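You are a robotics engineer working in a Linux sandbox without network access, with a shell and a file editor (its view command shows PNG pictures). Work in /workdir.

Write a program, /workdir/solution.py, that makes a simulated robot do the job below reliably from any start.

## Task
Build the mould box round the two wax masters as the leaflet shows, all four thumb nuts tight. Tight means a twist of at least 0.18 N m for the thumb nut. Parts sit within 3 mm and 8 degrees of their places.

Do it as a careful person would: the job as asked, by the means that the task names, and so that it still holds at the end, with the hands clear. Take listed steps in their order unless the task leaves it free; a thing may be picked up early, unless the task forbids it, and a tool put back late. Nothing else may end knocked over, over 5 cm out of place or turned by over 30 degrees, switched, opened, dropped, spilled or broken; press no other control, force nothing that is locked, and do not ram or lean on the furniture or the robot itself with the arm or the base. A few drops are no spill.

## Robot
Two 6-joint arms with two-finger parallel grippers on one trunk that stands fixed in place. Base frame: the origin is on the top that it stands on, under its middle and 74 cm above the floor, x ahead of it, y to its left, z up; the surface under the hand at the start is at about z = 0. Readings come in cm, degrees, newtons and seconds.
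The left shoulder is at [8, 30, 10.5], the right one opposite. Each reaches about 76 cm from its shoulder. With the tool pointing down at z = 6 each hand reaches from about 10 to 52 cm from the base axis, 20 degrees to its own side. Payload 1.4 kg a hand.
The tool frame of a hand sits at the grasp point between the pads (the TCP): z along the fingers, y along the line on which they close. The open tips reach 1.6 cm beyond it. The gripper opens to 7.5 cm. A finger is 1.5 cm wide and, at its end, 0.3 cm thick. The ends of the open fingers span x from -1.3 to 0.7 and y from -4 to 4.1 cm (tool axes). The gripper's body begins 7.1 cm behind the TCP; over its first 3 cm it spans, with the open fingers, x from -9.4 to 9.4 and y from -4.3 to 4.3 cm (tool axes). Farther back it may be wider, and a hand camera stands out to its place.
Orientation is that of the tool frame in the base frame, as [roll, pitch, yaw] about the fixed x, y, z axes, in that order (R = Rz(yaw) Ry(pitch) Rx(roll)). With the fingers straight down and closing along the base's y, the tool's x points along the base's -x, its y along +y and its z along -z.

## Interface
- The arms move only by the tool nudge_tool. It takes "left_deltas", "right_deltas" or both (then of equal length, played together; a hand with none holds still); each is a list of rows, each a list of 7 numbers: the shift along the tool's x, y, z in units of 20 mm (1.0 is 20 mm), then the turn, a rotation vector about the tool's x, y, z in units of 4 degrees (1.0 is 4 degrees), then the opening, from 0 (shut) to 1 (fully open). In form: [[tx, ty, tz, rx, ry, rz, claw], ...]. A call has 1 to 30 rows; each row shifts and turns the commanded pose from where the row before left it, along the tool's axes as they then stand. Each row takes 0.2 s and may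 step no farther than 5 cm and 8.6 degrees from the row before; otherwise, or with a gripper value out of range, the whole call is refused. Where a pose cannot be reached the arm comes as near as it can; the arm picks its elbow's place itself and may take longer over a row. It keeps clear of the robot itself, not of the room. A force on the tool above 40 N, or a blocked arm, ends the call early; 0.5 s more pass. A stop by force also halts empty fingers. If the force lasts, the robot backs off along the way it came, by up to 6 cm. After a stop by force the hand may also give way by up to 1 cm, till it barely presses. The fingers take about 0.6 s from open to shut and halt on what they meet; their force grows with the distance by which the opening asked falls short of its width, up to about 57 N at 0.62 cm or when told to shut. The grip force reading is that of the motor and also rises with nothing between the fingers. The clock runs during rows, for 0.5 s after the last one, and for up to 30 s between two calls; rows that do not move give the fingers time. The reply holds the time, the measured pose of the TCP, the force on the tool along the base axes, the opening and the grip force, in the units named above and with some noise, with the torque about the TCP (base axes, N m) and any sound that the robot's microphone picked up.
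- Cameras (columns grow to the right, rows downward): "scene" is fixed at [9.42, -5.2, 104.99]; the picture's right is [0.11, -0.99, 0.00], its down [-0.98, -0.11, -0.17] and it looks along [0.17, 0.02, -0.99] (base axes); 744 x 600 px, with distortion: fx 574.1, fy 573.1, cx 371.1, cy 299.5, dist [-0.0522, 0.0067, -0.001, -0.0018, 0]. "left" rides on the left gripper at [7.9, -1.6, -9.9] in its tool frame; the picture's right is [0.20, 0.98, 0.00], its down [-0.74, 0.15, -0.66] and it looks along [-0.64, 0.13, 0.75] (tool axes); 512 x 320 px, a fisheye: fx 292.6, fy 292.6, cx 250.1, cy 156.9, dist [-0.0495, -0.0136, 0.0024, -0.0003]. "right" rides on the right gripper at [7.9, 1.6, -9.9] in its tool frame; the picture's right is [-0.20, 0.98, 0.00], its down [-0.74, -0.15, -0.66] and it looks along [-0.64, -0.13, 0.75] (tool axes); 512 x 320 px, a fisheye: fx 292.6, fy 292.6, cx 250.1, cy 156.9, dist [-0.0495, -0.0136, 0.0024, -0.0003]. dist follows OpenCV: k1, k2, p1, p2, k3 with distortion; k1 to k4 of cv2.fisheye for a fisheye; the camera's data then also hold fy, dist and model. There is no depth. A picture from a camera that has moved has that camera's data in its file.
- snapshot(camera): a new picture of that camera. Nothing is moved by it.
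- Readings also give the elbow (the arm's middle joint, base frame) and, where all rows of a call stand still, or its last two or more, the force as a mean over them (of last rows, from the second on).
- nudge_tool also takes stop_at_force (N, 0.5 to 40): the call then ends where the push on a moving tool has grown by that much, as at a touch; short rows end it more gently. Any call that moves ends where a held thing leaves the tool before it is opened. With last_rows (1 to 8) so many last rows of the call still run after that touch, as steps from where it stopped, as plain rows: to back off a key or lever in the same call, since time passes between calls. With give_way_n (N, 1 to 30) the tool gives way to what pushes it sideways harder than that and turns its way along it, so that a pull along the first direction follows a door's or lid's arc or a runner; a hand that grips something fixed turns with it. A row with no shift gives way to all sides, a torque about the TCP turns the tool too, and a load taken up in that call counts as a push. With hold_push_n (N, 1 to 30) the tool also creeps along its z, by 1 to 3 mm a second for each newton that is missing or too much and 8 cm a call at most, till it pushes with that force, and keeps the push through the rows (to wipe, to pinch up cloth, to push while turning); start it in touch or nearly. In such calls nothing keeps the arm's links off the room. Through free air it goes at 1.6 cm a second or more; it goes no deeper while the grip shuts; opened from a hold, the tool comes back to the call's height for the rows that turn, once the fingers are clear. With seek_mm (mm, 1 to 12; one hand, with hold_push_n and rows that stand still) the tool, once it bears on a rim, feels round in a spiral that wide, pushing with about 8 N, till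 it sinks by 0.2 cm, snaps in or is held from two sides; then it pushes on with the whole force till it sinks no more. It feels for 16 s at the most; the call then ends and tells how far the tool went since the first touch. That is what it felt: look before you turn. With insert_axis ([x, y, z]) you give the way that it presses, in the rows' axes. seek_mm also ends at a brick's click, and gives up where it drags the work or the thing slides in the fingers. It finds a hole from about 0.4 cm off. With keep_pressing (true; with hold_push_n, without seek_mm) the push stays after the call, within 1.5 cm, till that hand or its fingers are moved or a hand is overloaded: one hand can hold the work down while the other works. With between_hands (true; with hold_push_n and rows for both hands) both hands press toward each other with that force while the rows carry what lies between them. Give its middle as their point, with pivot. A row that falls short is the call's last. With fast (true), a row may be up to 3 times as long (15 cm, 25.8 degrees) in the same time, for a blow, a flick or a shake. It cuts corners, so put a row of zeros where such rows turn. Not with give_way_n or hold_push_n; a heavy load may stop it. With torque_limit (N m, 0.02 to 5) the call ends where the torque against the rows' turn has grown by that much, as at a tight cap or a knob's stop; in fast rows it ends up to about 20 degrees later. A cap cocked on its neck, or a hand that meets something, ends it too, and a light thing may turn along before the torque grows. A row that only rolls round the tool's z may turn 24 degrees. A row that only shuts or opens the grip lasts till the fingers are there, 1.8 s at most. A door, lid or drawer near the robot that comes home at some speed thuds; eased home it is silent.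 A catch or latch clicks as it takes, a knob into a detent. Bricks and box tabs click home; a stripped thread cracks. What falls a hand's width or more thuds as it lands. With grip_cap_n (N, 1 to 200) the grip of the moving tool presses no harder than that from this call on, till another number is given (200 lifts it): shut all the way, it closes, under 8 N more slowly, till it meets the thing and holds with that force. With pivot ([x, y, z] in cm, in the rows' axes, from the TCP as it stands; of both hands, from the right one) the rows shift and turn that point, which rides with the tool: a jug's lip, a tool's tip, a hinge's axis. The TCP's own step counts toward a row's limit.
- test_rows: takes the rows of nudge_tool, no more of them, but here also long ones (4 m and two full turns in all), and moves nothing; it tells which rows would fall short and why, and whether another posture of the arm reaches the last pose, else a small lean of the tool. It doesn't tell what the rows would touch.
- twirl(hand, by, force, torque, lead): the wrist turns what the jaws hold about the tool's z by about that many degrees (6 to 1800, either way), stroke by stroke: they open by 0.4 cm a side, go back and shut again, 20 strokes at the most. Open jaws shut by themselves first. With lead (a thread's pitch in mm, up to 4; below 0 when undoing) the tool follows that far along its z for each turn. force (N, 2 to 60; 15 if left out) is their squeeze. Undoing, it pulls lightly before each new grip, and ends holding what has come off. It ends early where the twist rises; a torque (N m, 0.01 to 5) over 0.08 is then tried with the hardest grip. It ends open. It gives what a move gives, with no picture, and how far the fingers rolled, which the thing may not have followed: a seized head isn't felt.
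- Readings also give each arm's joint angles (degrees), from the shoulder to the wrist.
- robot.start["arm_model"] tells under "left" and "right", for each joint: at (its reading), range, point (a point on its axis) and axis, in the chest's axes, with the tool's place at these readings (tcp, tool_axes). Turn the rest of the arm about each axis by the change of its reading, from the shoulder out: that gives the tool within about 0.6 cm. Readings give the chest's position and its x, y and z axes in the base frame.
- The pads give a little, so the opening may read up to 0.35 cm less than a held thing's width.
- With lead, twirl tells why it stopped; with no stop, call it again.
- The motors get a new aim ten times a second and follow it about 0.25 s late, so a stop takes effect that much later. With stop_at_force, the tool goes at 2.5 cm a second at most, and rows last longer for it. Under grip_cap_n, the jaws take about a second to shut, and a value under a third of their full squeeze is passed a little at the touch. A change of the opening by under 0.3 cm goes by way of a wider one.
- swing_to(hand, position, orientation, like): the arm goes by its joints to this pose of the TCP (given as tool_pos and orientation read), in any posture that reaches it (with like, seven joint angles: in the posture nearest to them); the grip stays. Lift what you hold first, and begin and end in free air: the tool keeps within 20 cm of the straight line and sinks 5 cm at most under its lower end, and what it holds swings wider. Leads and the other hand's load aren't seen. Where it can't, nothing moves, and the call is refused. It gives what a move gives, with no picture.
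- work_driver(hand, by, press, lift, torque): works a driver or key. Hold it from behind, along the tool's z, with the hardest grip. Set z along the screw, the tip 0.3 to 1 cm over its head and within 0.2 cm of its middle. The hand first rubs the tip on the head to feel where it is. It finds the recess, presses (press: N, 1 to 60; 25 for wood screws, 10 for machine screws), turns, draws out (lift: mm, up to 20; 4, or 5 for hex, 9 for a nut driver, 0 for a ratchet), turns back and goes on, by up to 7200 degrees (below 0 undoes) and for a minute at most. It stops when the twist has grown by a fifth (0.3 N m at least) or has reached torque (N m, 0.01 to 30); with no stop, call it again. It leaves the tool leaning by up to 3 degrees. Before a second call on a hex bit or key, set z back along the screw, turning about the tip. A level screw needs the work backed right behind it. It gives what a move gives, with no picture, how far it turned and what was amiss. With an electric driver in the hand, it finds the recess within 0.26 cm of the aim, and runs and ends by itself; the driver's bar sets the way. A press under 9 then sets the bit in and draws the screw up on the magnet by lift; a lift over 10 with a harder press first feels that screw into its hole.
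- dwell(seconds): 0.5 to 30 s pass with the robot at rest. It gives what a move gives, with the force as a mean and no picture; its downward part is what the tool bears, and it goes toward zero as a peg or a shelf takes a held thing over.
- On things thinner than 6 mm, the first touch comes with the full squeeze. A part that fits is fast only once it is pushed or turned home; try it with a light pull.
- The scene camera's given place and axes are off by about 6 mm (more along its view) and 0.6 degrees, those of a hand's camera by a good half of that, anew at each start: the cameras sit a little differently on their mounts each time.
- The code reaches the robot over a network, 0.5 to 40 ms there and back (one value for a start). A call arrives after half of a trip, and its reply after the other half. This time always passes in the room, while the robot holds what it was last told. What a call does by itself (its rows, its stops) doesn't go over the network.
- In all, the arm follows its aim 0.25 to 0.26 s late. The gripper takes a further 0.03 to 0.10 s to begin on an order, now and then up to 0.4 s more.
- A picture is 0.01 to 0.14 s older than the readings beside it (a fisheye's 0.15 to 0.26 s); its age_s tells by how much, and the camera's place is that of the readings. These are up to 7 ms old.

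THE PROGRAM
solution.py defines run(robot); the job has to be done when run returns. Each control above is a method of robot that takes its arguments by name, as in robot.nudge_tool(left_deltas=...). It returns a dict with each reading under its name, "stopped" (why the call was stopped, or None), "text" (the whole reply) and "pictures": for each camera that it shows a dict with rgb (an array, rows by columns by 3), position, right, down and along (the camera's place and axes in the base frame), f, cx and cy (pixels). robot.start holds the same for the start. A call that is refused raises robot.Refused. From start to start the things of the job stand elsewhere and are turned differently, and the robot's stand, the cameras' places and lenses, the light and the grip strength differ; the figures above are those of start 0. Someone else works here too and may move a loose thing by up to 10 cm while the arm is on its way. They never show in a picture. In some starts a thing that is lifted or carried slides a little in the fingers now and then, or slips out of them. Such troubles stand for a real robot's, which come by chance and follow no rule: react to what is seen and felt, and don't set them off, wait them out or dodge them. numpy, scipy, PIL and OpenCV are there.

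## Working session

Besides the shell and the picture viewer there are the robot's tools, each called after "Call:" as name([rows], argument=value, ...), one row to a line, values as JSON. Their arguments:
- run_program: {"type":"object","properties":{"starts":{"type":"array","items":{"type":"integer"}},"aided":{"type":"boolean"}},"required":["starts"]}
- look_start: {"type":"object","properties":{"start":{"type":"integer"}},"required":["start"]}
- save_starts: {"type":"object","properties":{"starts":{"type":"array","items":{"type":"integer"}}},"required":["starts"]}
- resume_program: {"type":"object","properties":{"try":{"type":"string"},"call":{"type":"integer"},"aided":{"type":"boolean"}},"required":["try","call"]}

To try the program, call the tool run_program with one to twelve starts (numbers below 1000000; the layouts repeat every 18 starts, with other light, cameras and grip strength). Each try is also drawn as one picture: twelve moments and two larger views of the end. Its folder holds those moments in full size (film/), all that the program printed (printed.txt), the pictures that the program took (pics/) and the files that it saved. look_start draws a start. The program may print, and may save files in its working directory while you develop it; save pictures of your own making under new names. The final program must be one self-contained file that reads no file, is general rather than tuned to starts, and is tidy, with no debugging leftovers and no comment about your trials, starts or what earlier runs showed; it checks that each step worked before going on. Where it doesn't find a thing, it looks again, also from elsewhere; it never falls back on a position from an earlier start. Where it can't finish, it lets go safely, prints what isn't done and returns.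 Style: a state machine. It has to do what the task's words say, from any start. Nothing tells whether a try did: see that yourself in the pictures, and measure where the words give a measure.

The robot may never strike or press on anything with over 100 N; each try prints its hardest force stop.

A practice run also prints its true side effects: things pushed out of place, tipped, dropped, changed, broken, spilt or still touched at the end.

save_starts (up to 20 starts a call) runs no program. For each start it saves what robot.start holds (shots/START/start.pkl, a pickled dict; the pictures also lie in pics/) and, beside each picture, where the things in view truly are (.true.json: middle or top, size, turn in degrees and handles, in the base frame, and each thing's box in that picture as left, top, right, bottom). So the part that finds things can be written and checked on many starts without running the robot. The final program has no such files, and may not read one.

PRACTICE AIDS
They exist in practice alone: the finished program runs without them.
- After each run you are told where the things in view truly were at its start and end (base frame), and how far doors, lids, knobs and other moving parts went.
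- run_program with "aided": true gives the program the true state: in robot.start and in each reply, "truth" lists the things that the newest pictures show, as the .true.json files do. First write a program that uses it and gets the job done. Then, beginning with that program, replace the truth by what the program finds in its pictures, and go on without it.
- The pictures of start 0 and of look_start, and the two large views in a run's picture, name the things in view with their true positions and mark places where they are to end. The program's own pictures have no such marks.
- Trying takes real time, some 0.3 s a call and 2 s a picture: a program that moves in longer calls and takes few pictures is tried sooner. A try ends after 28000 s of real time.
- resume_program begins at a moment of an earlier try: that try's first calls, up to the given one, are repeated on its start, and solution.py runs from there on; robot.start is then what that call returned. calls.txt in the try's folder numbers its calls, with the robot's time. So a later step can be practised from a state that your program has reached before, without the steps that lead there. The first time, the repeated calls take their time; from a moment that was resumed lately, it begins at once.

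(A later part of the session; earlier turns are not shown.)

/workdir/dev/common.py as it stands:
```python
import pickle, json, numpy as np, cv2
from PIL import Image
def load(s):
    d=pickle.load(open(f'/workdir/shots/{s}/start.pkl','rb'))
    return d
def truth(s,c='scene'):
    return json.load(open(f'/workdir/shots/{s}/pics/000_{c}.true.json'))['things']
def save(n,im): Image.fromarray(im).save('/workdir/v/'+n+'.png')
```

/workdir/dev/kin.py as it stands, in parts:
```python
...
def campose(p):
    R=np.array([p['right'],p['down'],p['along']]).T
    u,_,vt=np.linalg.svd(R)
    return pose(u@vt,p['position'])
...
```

```bash
cd /workdir/dev; head -56 ../runs/004_start0/printed.txt | cut -c1-150; cat >> common.py <<'E'
def sheet(n,ims,cols=3,scale=1):
    ims=[cv2.resize(i,None,fx=scale,fy=scale,interpolation=cv2.INTER_CUBIC) if scale!=1 else i for i in ims]
    while len(ims)%cols: ims.append(ims[0]*0)
    save(n,np.vstack([np.hstack(ims[j:j+cols]) for j in range(0,len(ims),cols)]))
def log(run):
    import glob
    return pickle.load(open(glob.glob(f'/workdir/runs/{run}*/log.pkl')[0],'rb'))
E
python3 -c "
from common import *
L=log('004')
sheet('a',[e['pic']['rgb'] for e in L if 'pic' in e and e['tag']=='plate'])
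sheet('b',[e['pic']['rgb'] for e in L if 'pic' in e and e['tag']=='left'])
"
```

```text
1 7.51 0.0
0.75 5.59 0.1
0.5 3.81 0.1
0.3 2.3 0.0
0.1 0.81 0.1
0 0.0 43.6
(32, -8, 20) 35 25 [ 0.11  0.05  0.01  0.19 -0.11 -0.26] [-1.2, -1.0, 0.0]
(30, -6, 16) 35 15 [ 0.    0.16  0.02  0.31 -0.27  0.03] [-1.2, -0.3, -1.4]
(28, -6, 13) 0 10 [ 0.19  0.23  0.28  0.79 -0.3   0.24] [0.0, -0.6, -0.6]
(28, -6, 13) 60 10 [ 0.13 -0.07  0.03 -0.15 -0.26 -0.35] [-1.5, -0.1, 0.8]
(28, -6, 13) 90 10 [ 0.19 -0.04  0.   -0.1  -0.3  -0.35] [0.7, 0.2, 0.3]
(28, -10, 12) 45 0 [ 0.05  0.29  0.2   0.85 -0.14  0.5 ] [-0.4, -0.3, 0.2]
(26.5, -12, 11) 0 0 [-0.05 -0.01 -0.12 -0.    0.2   0.3 ] [0.6, 0.6, 0.7]
(26.5, -12, 11) 90 0 [ 0.06 -0.12 -0.06 -0.3   0.2  -0.4 ] [-1.5, -0.7, -1.6]
(27, -3, 12) 45 10 [ 0.02 -0.24  0.21  0.14  0.28 -0.25] [-1.7, -1.1, -0.6]
(34, -10, 12) 45 10 [-0.1   0.01  0.01 -0.14 -0.28 -0.25] [-1.0, -0.2, -0.6]
(34, -3, 12) 45 20 [-0.09 -0.18  0.24  0.13  0.27 -0.1 ] [-0.5, -0.8, -0.6]
(30, -8, 14) 45 30 [-0.01  0.09 -0.06 -0.28  0.28 -0.5 ] [-0.4, 1.0, 0.8]
(30, -8, 16) 0 30 [ 0.05 -0.11 -0.06  0.35 -0.   -0.1 ] [-0.2, 0.1, -0.1]
(30, -8, 16) 90 30 [ 0.04  0.08  0.02  0.1  -0.43 -0.15] [0.2, -1.2, -0.5]
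(32, -6, 24) 45 30 [ 0.09 -0.04  0.06  0.47 -0.1   0.35] [2.3, 0.7, 2.3]
0 1 [28.15 -8.   13.  ] [-0.01 -0.17  0.22  0.14  0.14 -0.07] [-1.9, -1.6, 0.3] [44.5, 8.8, 0.0, 92.6, 68.6, 89.7, -0.4]
0 1 [28.3 -8.  13. ] [-0.08 -0.09  0.2   0.21  0.07 -0.07] [0.1, 0.0, -0.3] [44.5, 8.9, 0.0, 92.4, 68.6, 89.7, -0.4]
0 1 [28.45 -8.   13.  ] [-0.18 -0.09  0.14  0.14  0.14 -0.07] [-0.5, -0.8, -0.2] [44.5, 9.2, 0.0, 92.3, 68.6, 89.8, -0.4]
0 1 [28.6 -8.  13. ] [-0.11  0.06  0.17  0.14  0.14 -0.07] [-2.6, -2.2, -1.4] [44.3, 9.6, 0.0, 91.8, 68.6, 89.7, -0.6]
0 -1 [28.45 -8.   13.  ] [0.11 0.11 0.16 0.21 0.07 0.03] [0.3, -0.1, -0.2] [44.3, 9.8, 0.0, 91.5, 68.6, 89.7, -0.6]
0 -1 [28.3 -8.  13. ] [0.08 0.07 0.04 0.07 0.21 0.13] [1.1, 0.4, 0.4] [44.5, 9.7, 0.0, 91.9, 68.6, 89.7, -0.6]
0 -1 [28.15 -8.   13.  ] [ 0.15 -0.08 -0.02 -0.14  0.42 -0.07] [1.3, 1.9, 0.4] [44.4, 9.5, 0.0, 92.3, 68.6, 89.7, -0.5]
0 -1 [28. -8. 13.] [ 0.04  0.   -0.09 -0.21  0.49  0.03] [0.6, 0.8, 0.7] [44.8, 9.4, 0.0, 92.6, 68.5, 89.7, -0.2]
0 -1 [27.85 -8.   13.  ] [ 0.07 -0.06 -0.07 -0.14  0.42  0.03] [2.3, 1.2, 1.1] [44.9, 9.0, 0.0, 92.9, 68.5, 89.8, -0.1]
0 -1 [27.7 -8.  13. ] [ 0.15 -0.01 -0.07 -0.07  0.49  0.15] [0.9, 0.2, 0.0] [45.0, 9.0, 0.0, 92.9, 68.5, 89.7, -0.1]
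0 -1 [27.55 -8.   13.  ] [ 0.11  0.01 -0.06 -0.14  0.56  0.05] [0.9, 0.9, 0.7] [45.3, 8.8, 0.0, 93.2, 68.5, 89.7, 0.2]
0 -1 [27.4 -8.  13. ] [ 0.04 -0.08 -0.05 -0.14  0.56  0.05] [0.0, -0.4, -0.1] [45.4, 8.4, 0.0, 93.7, 68.4, 89.7, 0.4]
0 1 [27.55 -8.   13.  ] [-0.09 -0.1  -0.06 -0.07  0.63  0.07] [-1.7, 0.0, -0.7] [45.4, 8.4, 0.0, 93.7, 68.4, 89.7, 0.4]
0 1 [27.7 -8.  13. ] [-0.15 -0.16 -0.01 -0.07  0.63 -0.13] [1.8, 1.4, 1.6] [45.2, 8.3, 0.0, 93.7, 68.4, 89.7, 0.4]
0 1 [27.85 -8.   13.  ] [-0.23 -0.06  0.04  0.14  0.42 -0.13] [-0.6, -0.6, -0.4] [45.2, 8.4, 0.0, 93.4, 68.4, 89.7, 0.3]
0 1 [28. -8. 13.] [-0.21 -0.1   0.08  0.07  0.35 -0.15] [-0.2, -1.0, -0.1] [45.0, 8.6, 0.0, 93.2, 68.4, 89.7, 0.1]
1 1 [28.   -7.85 13.  ] [-0.07 -0.05  0.1   0.21  0.21 -0.05] [-0.5, 0.3, -0.3] [45.0, 9.0, 0.0, 92.6, 68.4, 89.7, 0.1]
1 1 [28.  -7.7 13. ] [-0.08 -0.07  0.11  0.21  0.21  0.05] [-1.1, -0.1, 0.3] [45.2, 9.1, 0.0, 92.4, 68.4, 89.7, 0.2]
1 1 [28.   -7.55 13.  ] [-0.03 -0.1   0.11  0.28  0.14  0.05] [-0.2, -0.9, 0.0] [45.3, 9.3, 0.0, 92.2, 68.4, 89.7, 0.3]
1 1 [28.  -7.4 13. ] [-0.01 -0.07  0.07  0.28  0.28  0.07] [-0.3, -0.8, -0.3] [45.5, 9.7, 0.0, 91.8, 68.5, 89.7, 0.5]
1 -1 [28.   -7.55 13.  ] [ 0.    0.06  0.06  0.28  0.28 -0.03] [-0.1, -0.5, 0.8] [45.4, 9.7, 0.0, 91.9, 68.4, 89.7, 0.5]
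1 -1 [28.  -7.7 13. ] [-0.02  0.08 -0.07  0.07  0.49 -0.13] [0.3, 1.1, 0.8] [45.3, 9.6, 0.0, 92.3, 68.3, 89.7, 0.5]
1 -1 [28.   -7.85 13.  ] [-0.08  0.11 -0.07  0.07  0.49 -0.13] [0.3, -0.5, -0.9] [45.2, 9.5, 0.0, 92.5, 68.4, 89.7, 0.4]
1 -1 [28. -8. 13.] [ 0.01  0.18 -0.07 -0.    0.42 -0.15] [-0.5, 0.5, 0.2] [45.1, 9.4, 0.0, 92.5, 68.4, 89.7, 0.2]
1 -1 [28.   -8.15 13.  ] [-0.02  0.16 -0.11 -0.    0.42 -0.05] [0.8, 0.3, -0.3] [44.9, 9.1, 0.0, 92.9, 68.3, 89.7, 0.0]
1 -1 [28.  -8.3 13. ] [-0.04  0.11 -0.09 -0.07  0.49 -0.05] [-0.3, -0.6, -0.5] [44.7, 8.8, 0.0, 93.2, 68.3, 89.7, -0.2]
1 -1 [28.   -8.45 13.  ] [-0.06  0.1  -0.03 -0.07  0.35 -0.07] [0.7, 1.2, 0.0] [44.5, 8.5, 0.0, 93.5, 68.3, 89.7, -0.4]
1 -1 [28.  -8.6 13. ] [-0.05  0.06 -0.02 -0.07  0.35 -0.07] [0.7, 0.9, 1.0] [44.3, 8.2, 0.0, 93.8, 68.3, 89.7, -0.6]
1 1 [28.   -8.45 13.  ] [-0.13  0.03 -0.05 -0.14  0.42  0.13] [-0.1, 0.5, -0.2] [44.5, 8.3, 0.0, 93.7, 68.3, 89.7, -0.5]
1 1 [28.  -8.3 13. ] [-0.11 -0.12 -0.03 -0.07  0.35  0.03] [-1.1, -0.7, -0.5] [44.5, 8.3, 0.0, 93.7, 68.3, 89.7, -0.6]
1 1 [28.   -8.15 13.  ] [ 0.01 -0.11  0.12  0.14  0.14  0.13] [-0.5, -0.1, -0.8] [44.6, 8.5, 0.0, 93.2, 68.3, 89.7, -0.5]
1 1 [28. -8. 13.] [ 0.07 -0.03  0.13  0.21  0.07  0.13] [-0.3, -0.4, -0.8] [44.8, 8.8, 0.0, 92.7, 68.3, 89.7, -0.3]
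2 1 [28.   -8.   13.15] [ 0.1   0.    0.11  0.28 -0.    0.14] [-0.6, -0.7, -0.2] [44.8, 8.8, 0.0, 92.5, 68.5, 89.7, -0.3]
2 1 [28.  -8.  13.3] [ 0.06 -0.05  0.    0.21  0.07  0.13] [0.1, 0.5, -0.4] [44.8, 8.8, 0.0, 92.4, 68.7, 89.7, -0.3]
2 1 [28.   -8.   13.45] [ 0.03 -0.03  0.01  0.21  0.07  0.13] [-1.1, -0.1, 0.0] [44.8, 8.8, 0.0, 92.0, 69.0, 89.7, -0.3]
```

View /workdir/v/a.png

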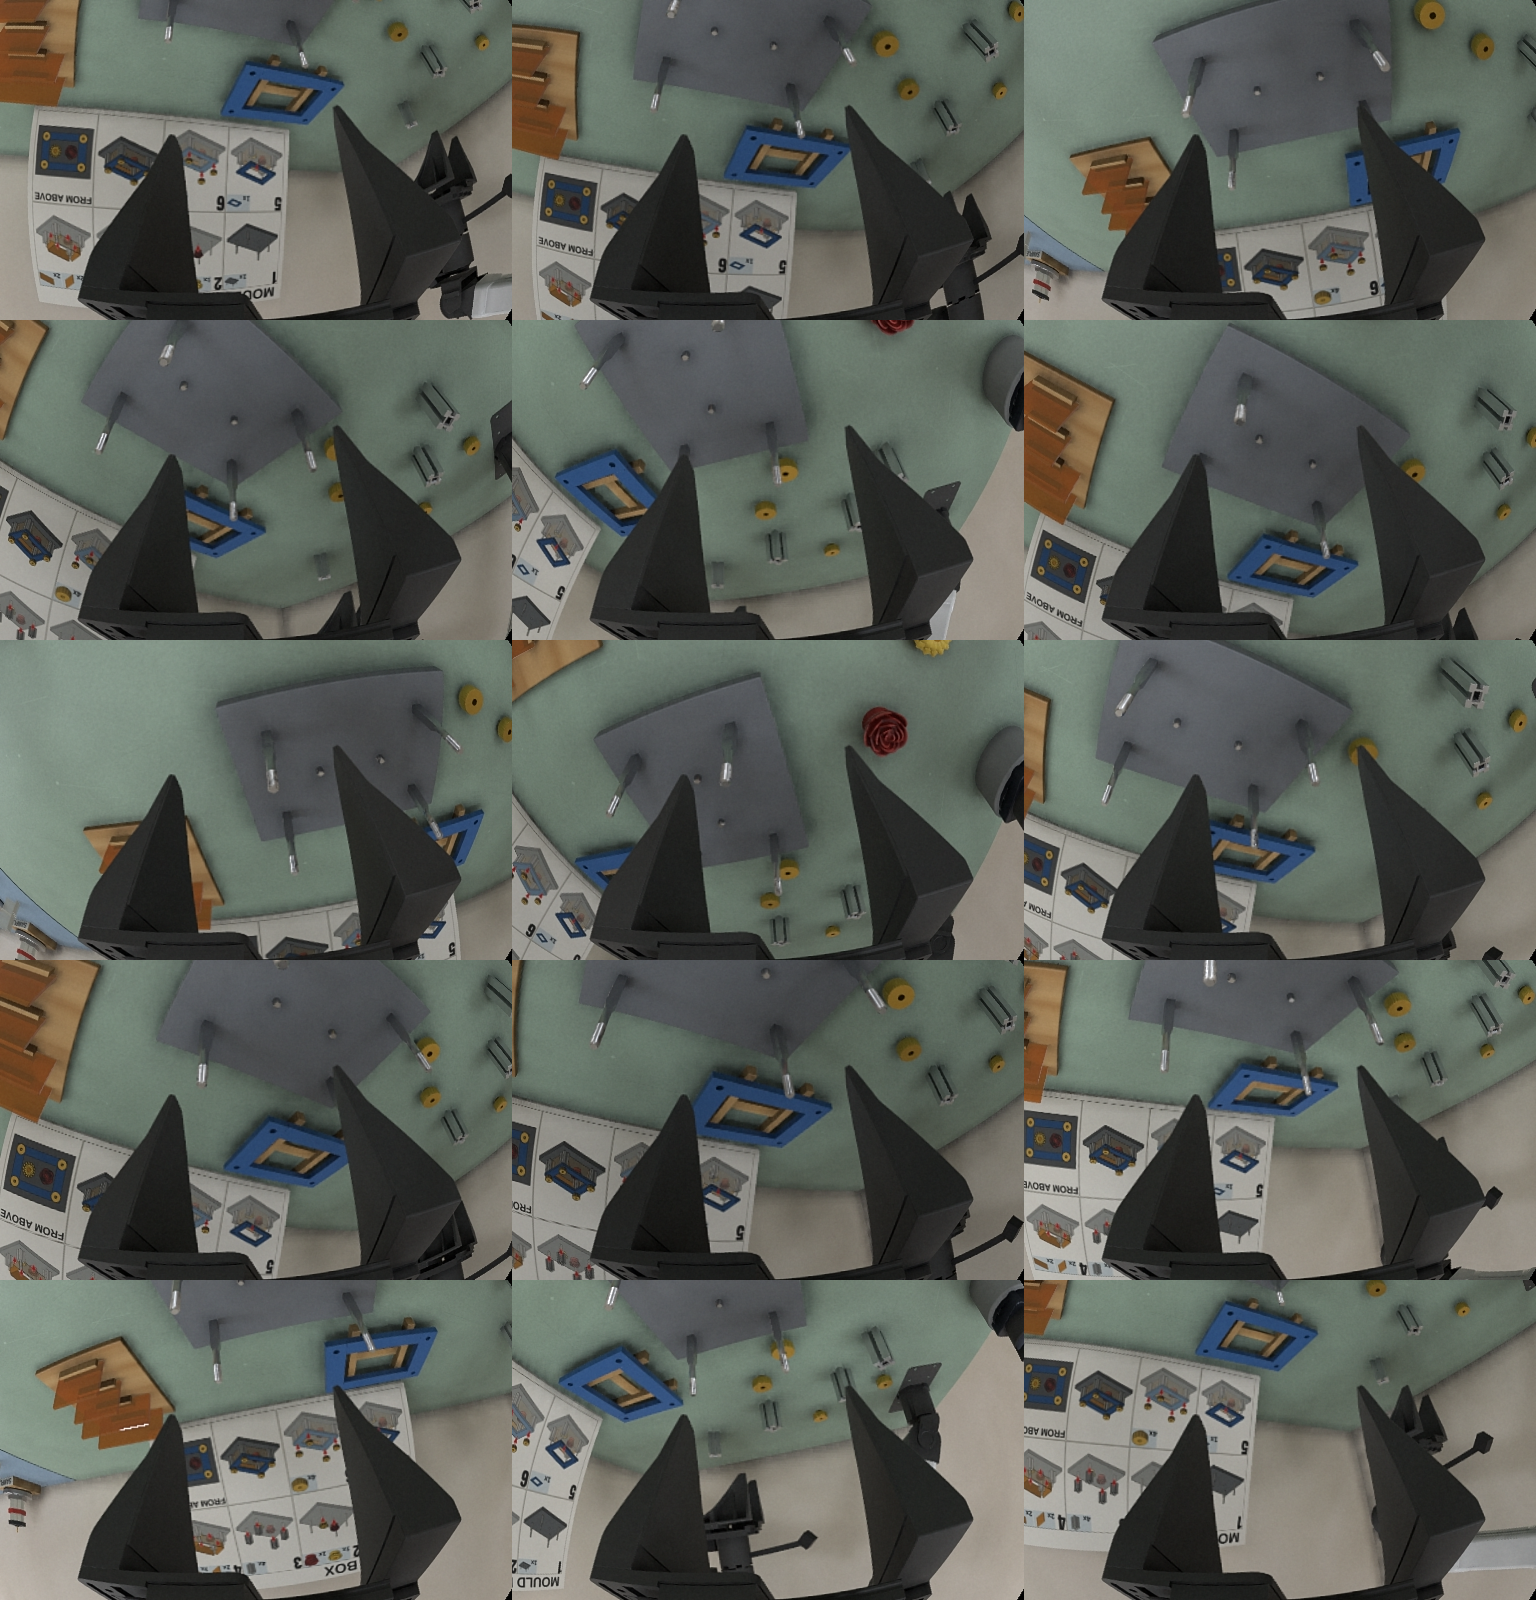

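View /workdir/v/b.png

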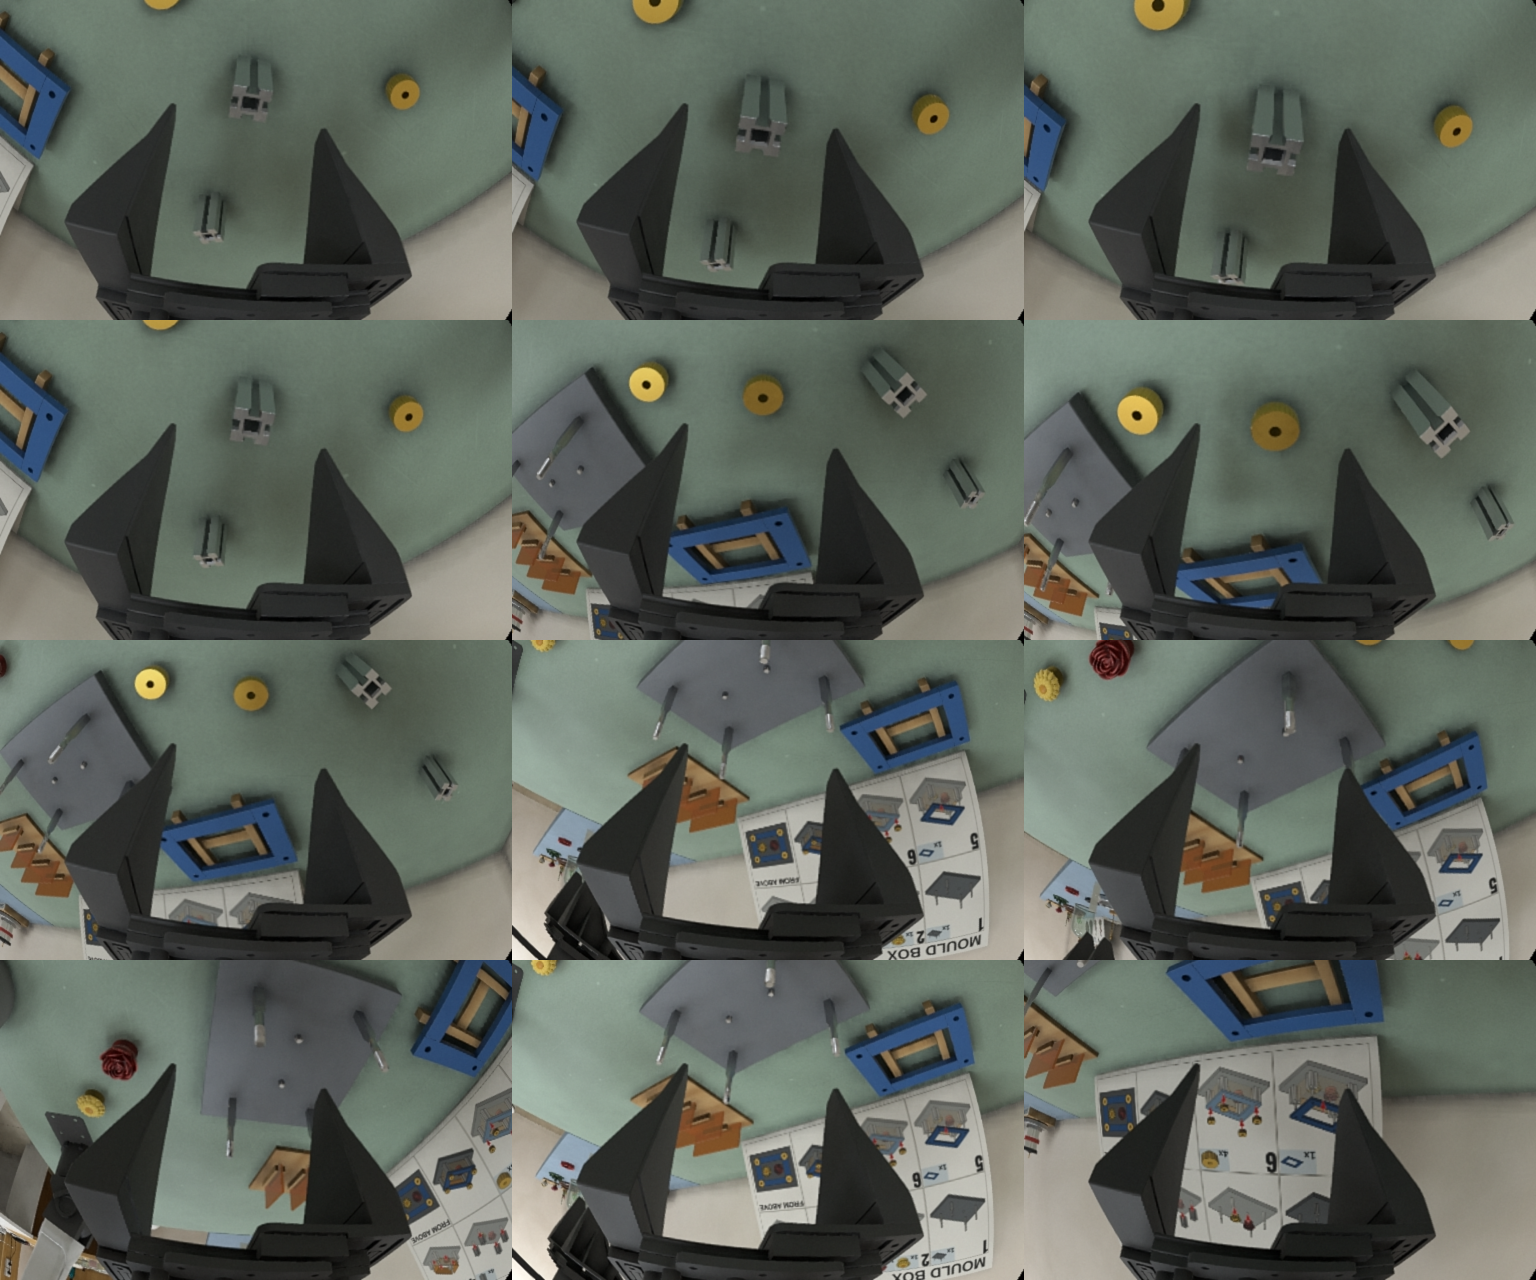

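```bash
cd /workdir/dev; python3 -c "
from common import *
L=log('004')
P=[e['pic']['rgb'] for e in L if 'pic' in e and e['tag']=='plate']
Q=[e['pic']['rgb'] for e in L if 'pic' in e and e['tag']=='left']
g=lambda im:(255*(im/255.)**.7).astype(np.uint8)
sheet('a',[g(Q[2][65:195,190:320]),g(Q[5][40:170,360:490]),g(Q[5][50:180,60:190]),g(P[6][70:200,220:350]),g(P[7][90:220,60:190]),g(P[7][50:180,320:450])],3,4)
sheet('b',[e['pic']['rgb'] for e in L if 'pic' in e and e['tag']=='claw'][:6],3,1)
"
```

```text
(no output)
```

View /workdir/v/a.png

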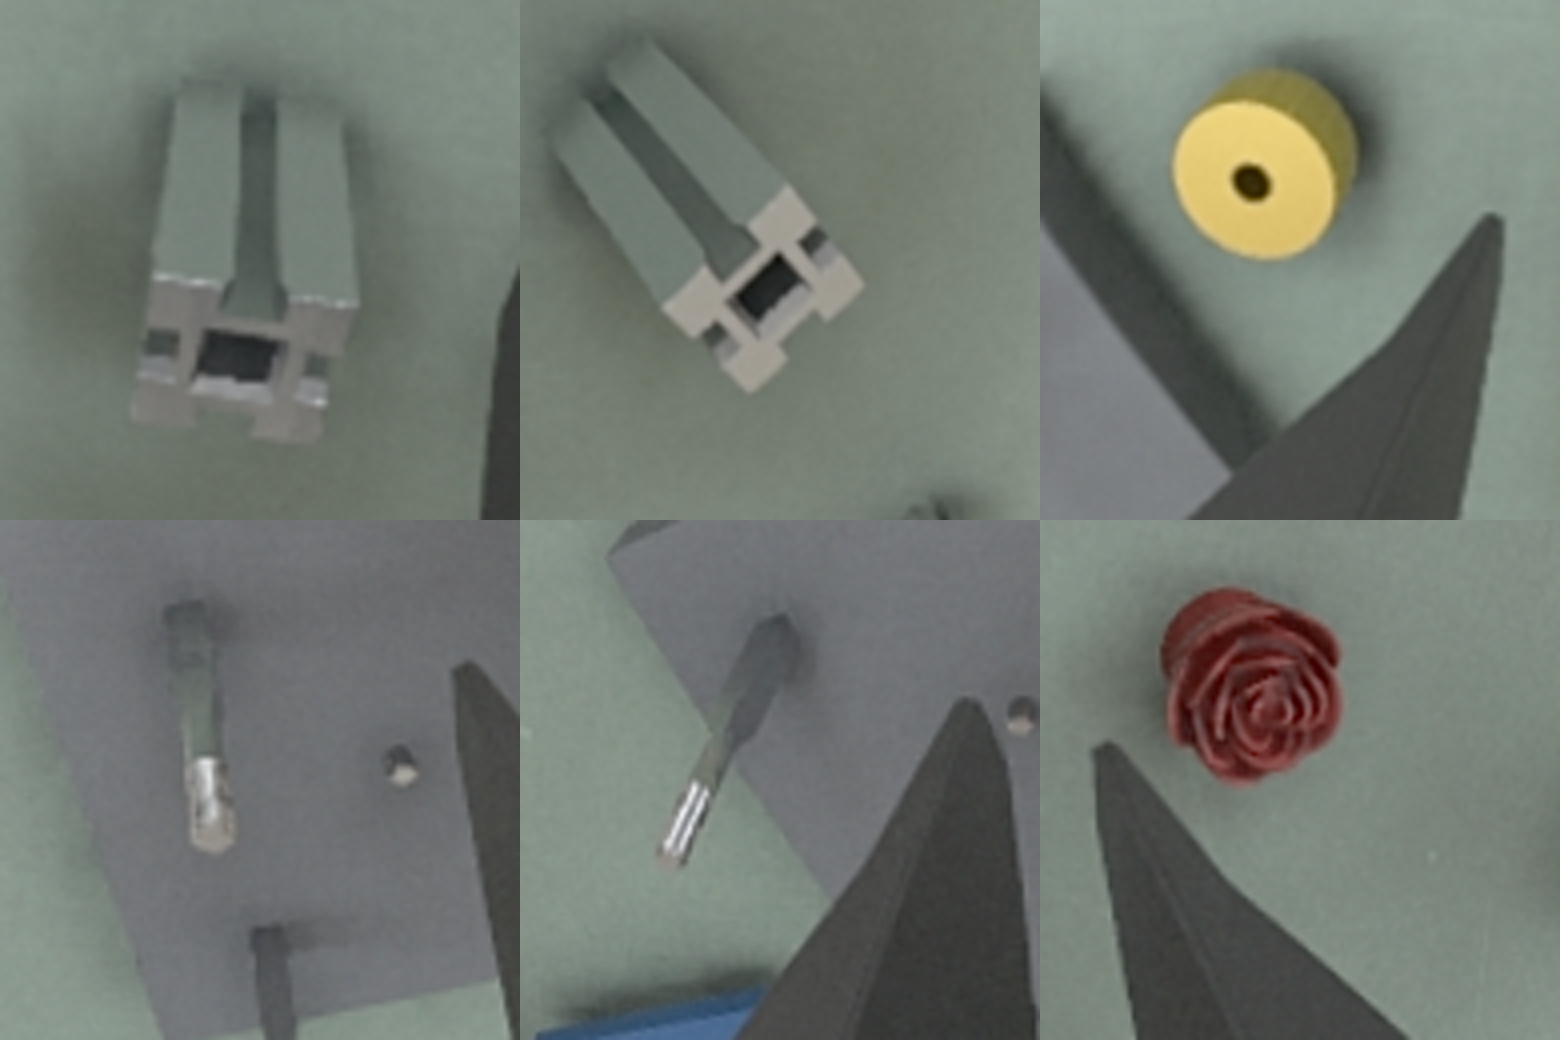

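View /workdir/v/b.png

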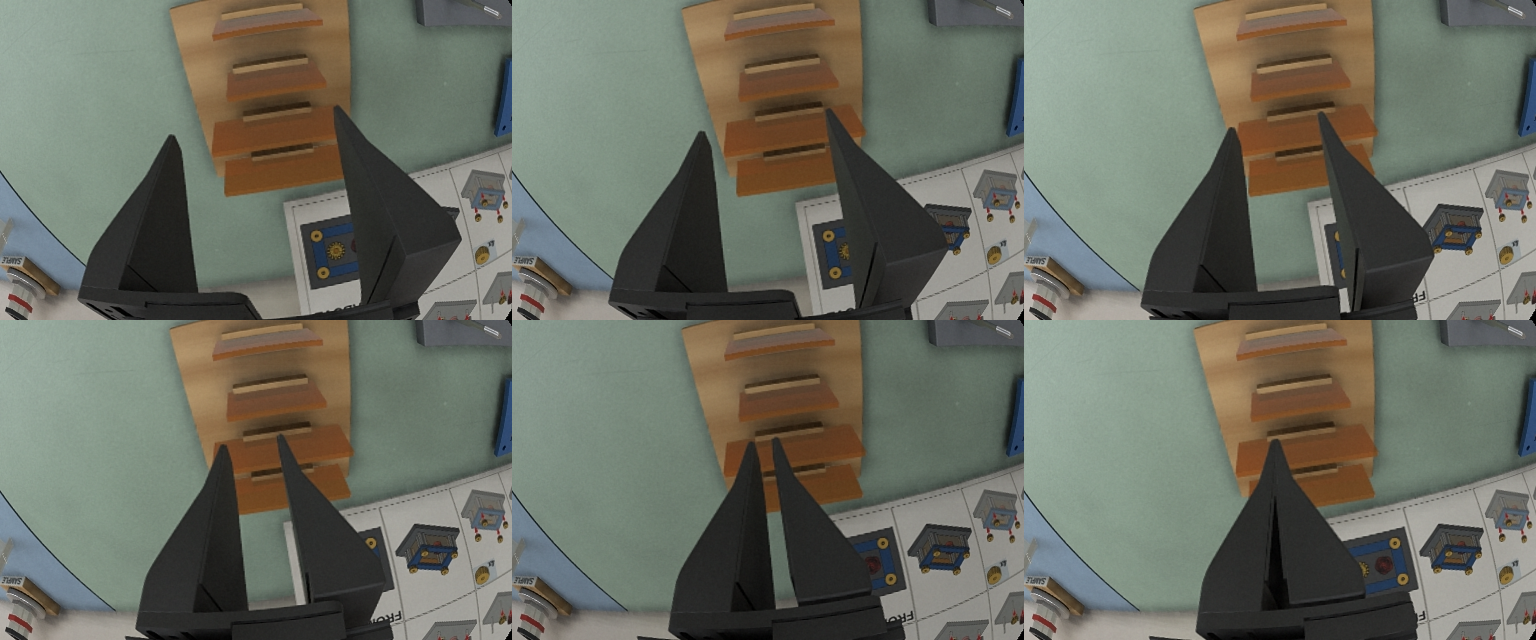

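```bash
cd /workdir/dev; cat > vis0.py <<'E'
import numpy as np, cv2
from kin import *
class View:
    def __init__(s,p):
        s.p=p; s.rgb=p['rgb']; s.T=campose(p); s.img=s.rgb.astype(np.float32)
        s.f=np.array([p['f'],p.get('fy',p['f'])]); s.c=np.array([p['cx'],p['cy']]); s.k=np.array(p['dist']); s.fish=p['model']=='fisheye'
    def pix(s,C):
        if s.fish:
            r=np.hypot(C[...,0],C[...,1])+1e-9; t=np.arctan2(r,C[...,2]); t2=t*t; k=s.k
            d=t*(1+t2*(k[0]+t2*(k[1]+t2*(k[2]+t2*k[3]))))
            return C[...,:2]*(d/r)[...,None]*s.f+s.c
        x,y=C[...,0]/C[...,2],C[...,1]/C[...,2]; r2=x*x+y*y; k=s.k; g=1+r2*(k[0]+r2*(k[1]+r2*k[4]))
        return np.stack([x*g+2*k[2]*x*y+k[3]*(r2+2*x*x),y*g+k[2]*(r2+2*y*y)+2*k[3]*x*y],-1)*s.f+s.c
    def proj(s,P,T=None):
        T=s.T if T is None else T
        return s.pix((np.asarray(P,float)-T[:3,3])@T[:3,:3])
    def ray(s,uv):
        m=(np.asarray(uv,float)-s.c)/s.f; d=np.linalg.norm(m,axis=-1)+1e-9; t=d.copy(); k=s.k
        for _ in range(12): t2=t*t; t=d/(1+t2*(k[0]+t2*(k[1]+t2*(k[2]+t2*k[3]))))
        return np.concatenate([m*(np.sin(t)/d)[...,None],np.cos(t)[...,None]],-1)
def seg(a,b,step=.4):
    a=np.array(a,float);b=np.array(b,float);L=np.linalg.norm(b-a);n=max(1,int(L/step))
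    return a+((np.arange(n)+.5)/n)[:,None]*(b-a),np.tile((b-a)/L,(n,1))
def cat(l): return np.vstack([a for a,b in l]),np.vstack([b for a,b in l])
def draw(v,P,T=None,sc=3,im=None,col=(255,0,0)):
    if im is None: im=cv2.resize((255*(v.rgb/255.)**.7).astype(np.uint8),None,fx=sc,fy=sc,interpolation=cv2.INTER_CUBIC)
    for u in (v.proj(P,T)+.5)*sc-.5:
        if np.abs(u).max()<5000: cv2.circle(im,(int(round(u[0])),int(round(u[1]))),1,col,-1)
    return im
E
cat > a1.py <<'E'
from common import *
from vis0 import *
L=log('004')
for e in L:
    for t in (e.get('truth') or []):
        if 'plate' in t['name']: print(t)
P=[e for e in L if 'pic' in e and e['tag']=='plate']
c=np.array([32.5,-4.5,0])
l=[seg((-7,-9,1.2),(7,-9,1.2)),seg((-7,9,1.2),(7,9,1.2)),seg((-7,-9,1.2),(-7,9,1.2)),seg((7,-9,1.2),(7,9,1.2)),seg((-7,-9,0),(-7,9,0))]
l+=[seg((x,y,1.2),(x,y,8.1)) for x in (-4,4) for y in (-6,6)]
Q,_=cat(l)
sheet('a',[draw(View(P[i]['pic']),Q+c,sc=1.5) for i in (2,3,6,7)],2)
E
python3 a1.py | sort | uniq -c
```

```text
     43 {'name': 'mould box plate', 'centre': [32.5, -5.5, 4.1], 'size': [18.0, 14.0, 8.1], 'yaw': -90.0, 'tilt': 0, 'foot_top_z': [0.0, 8.1]}
```

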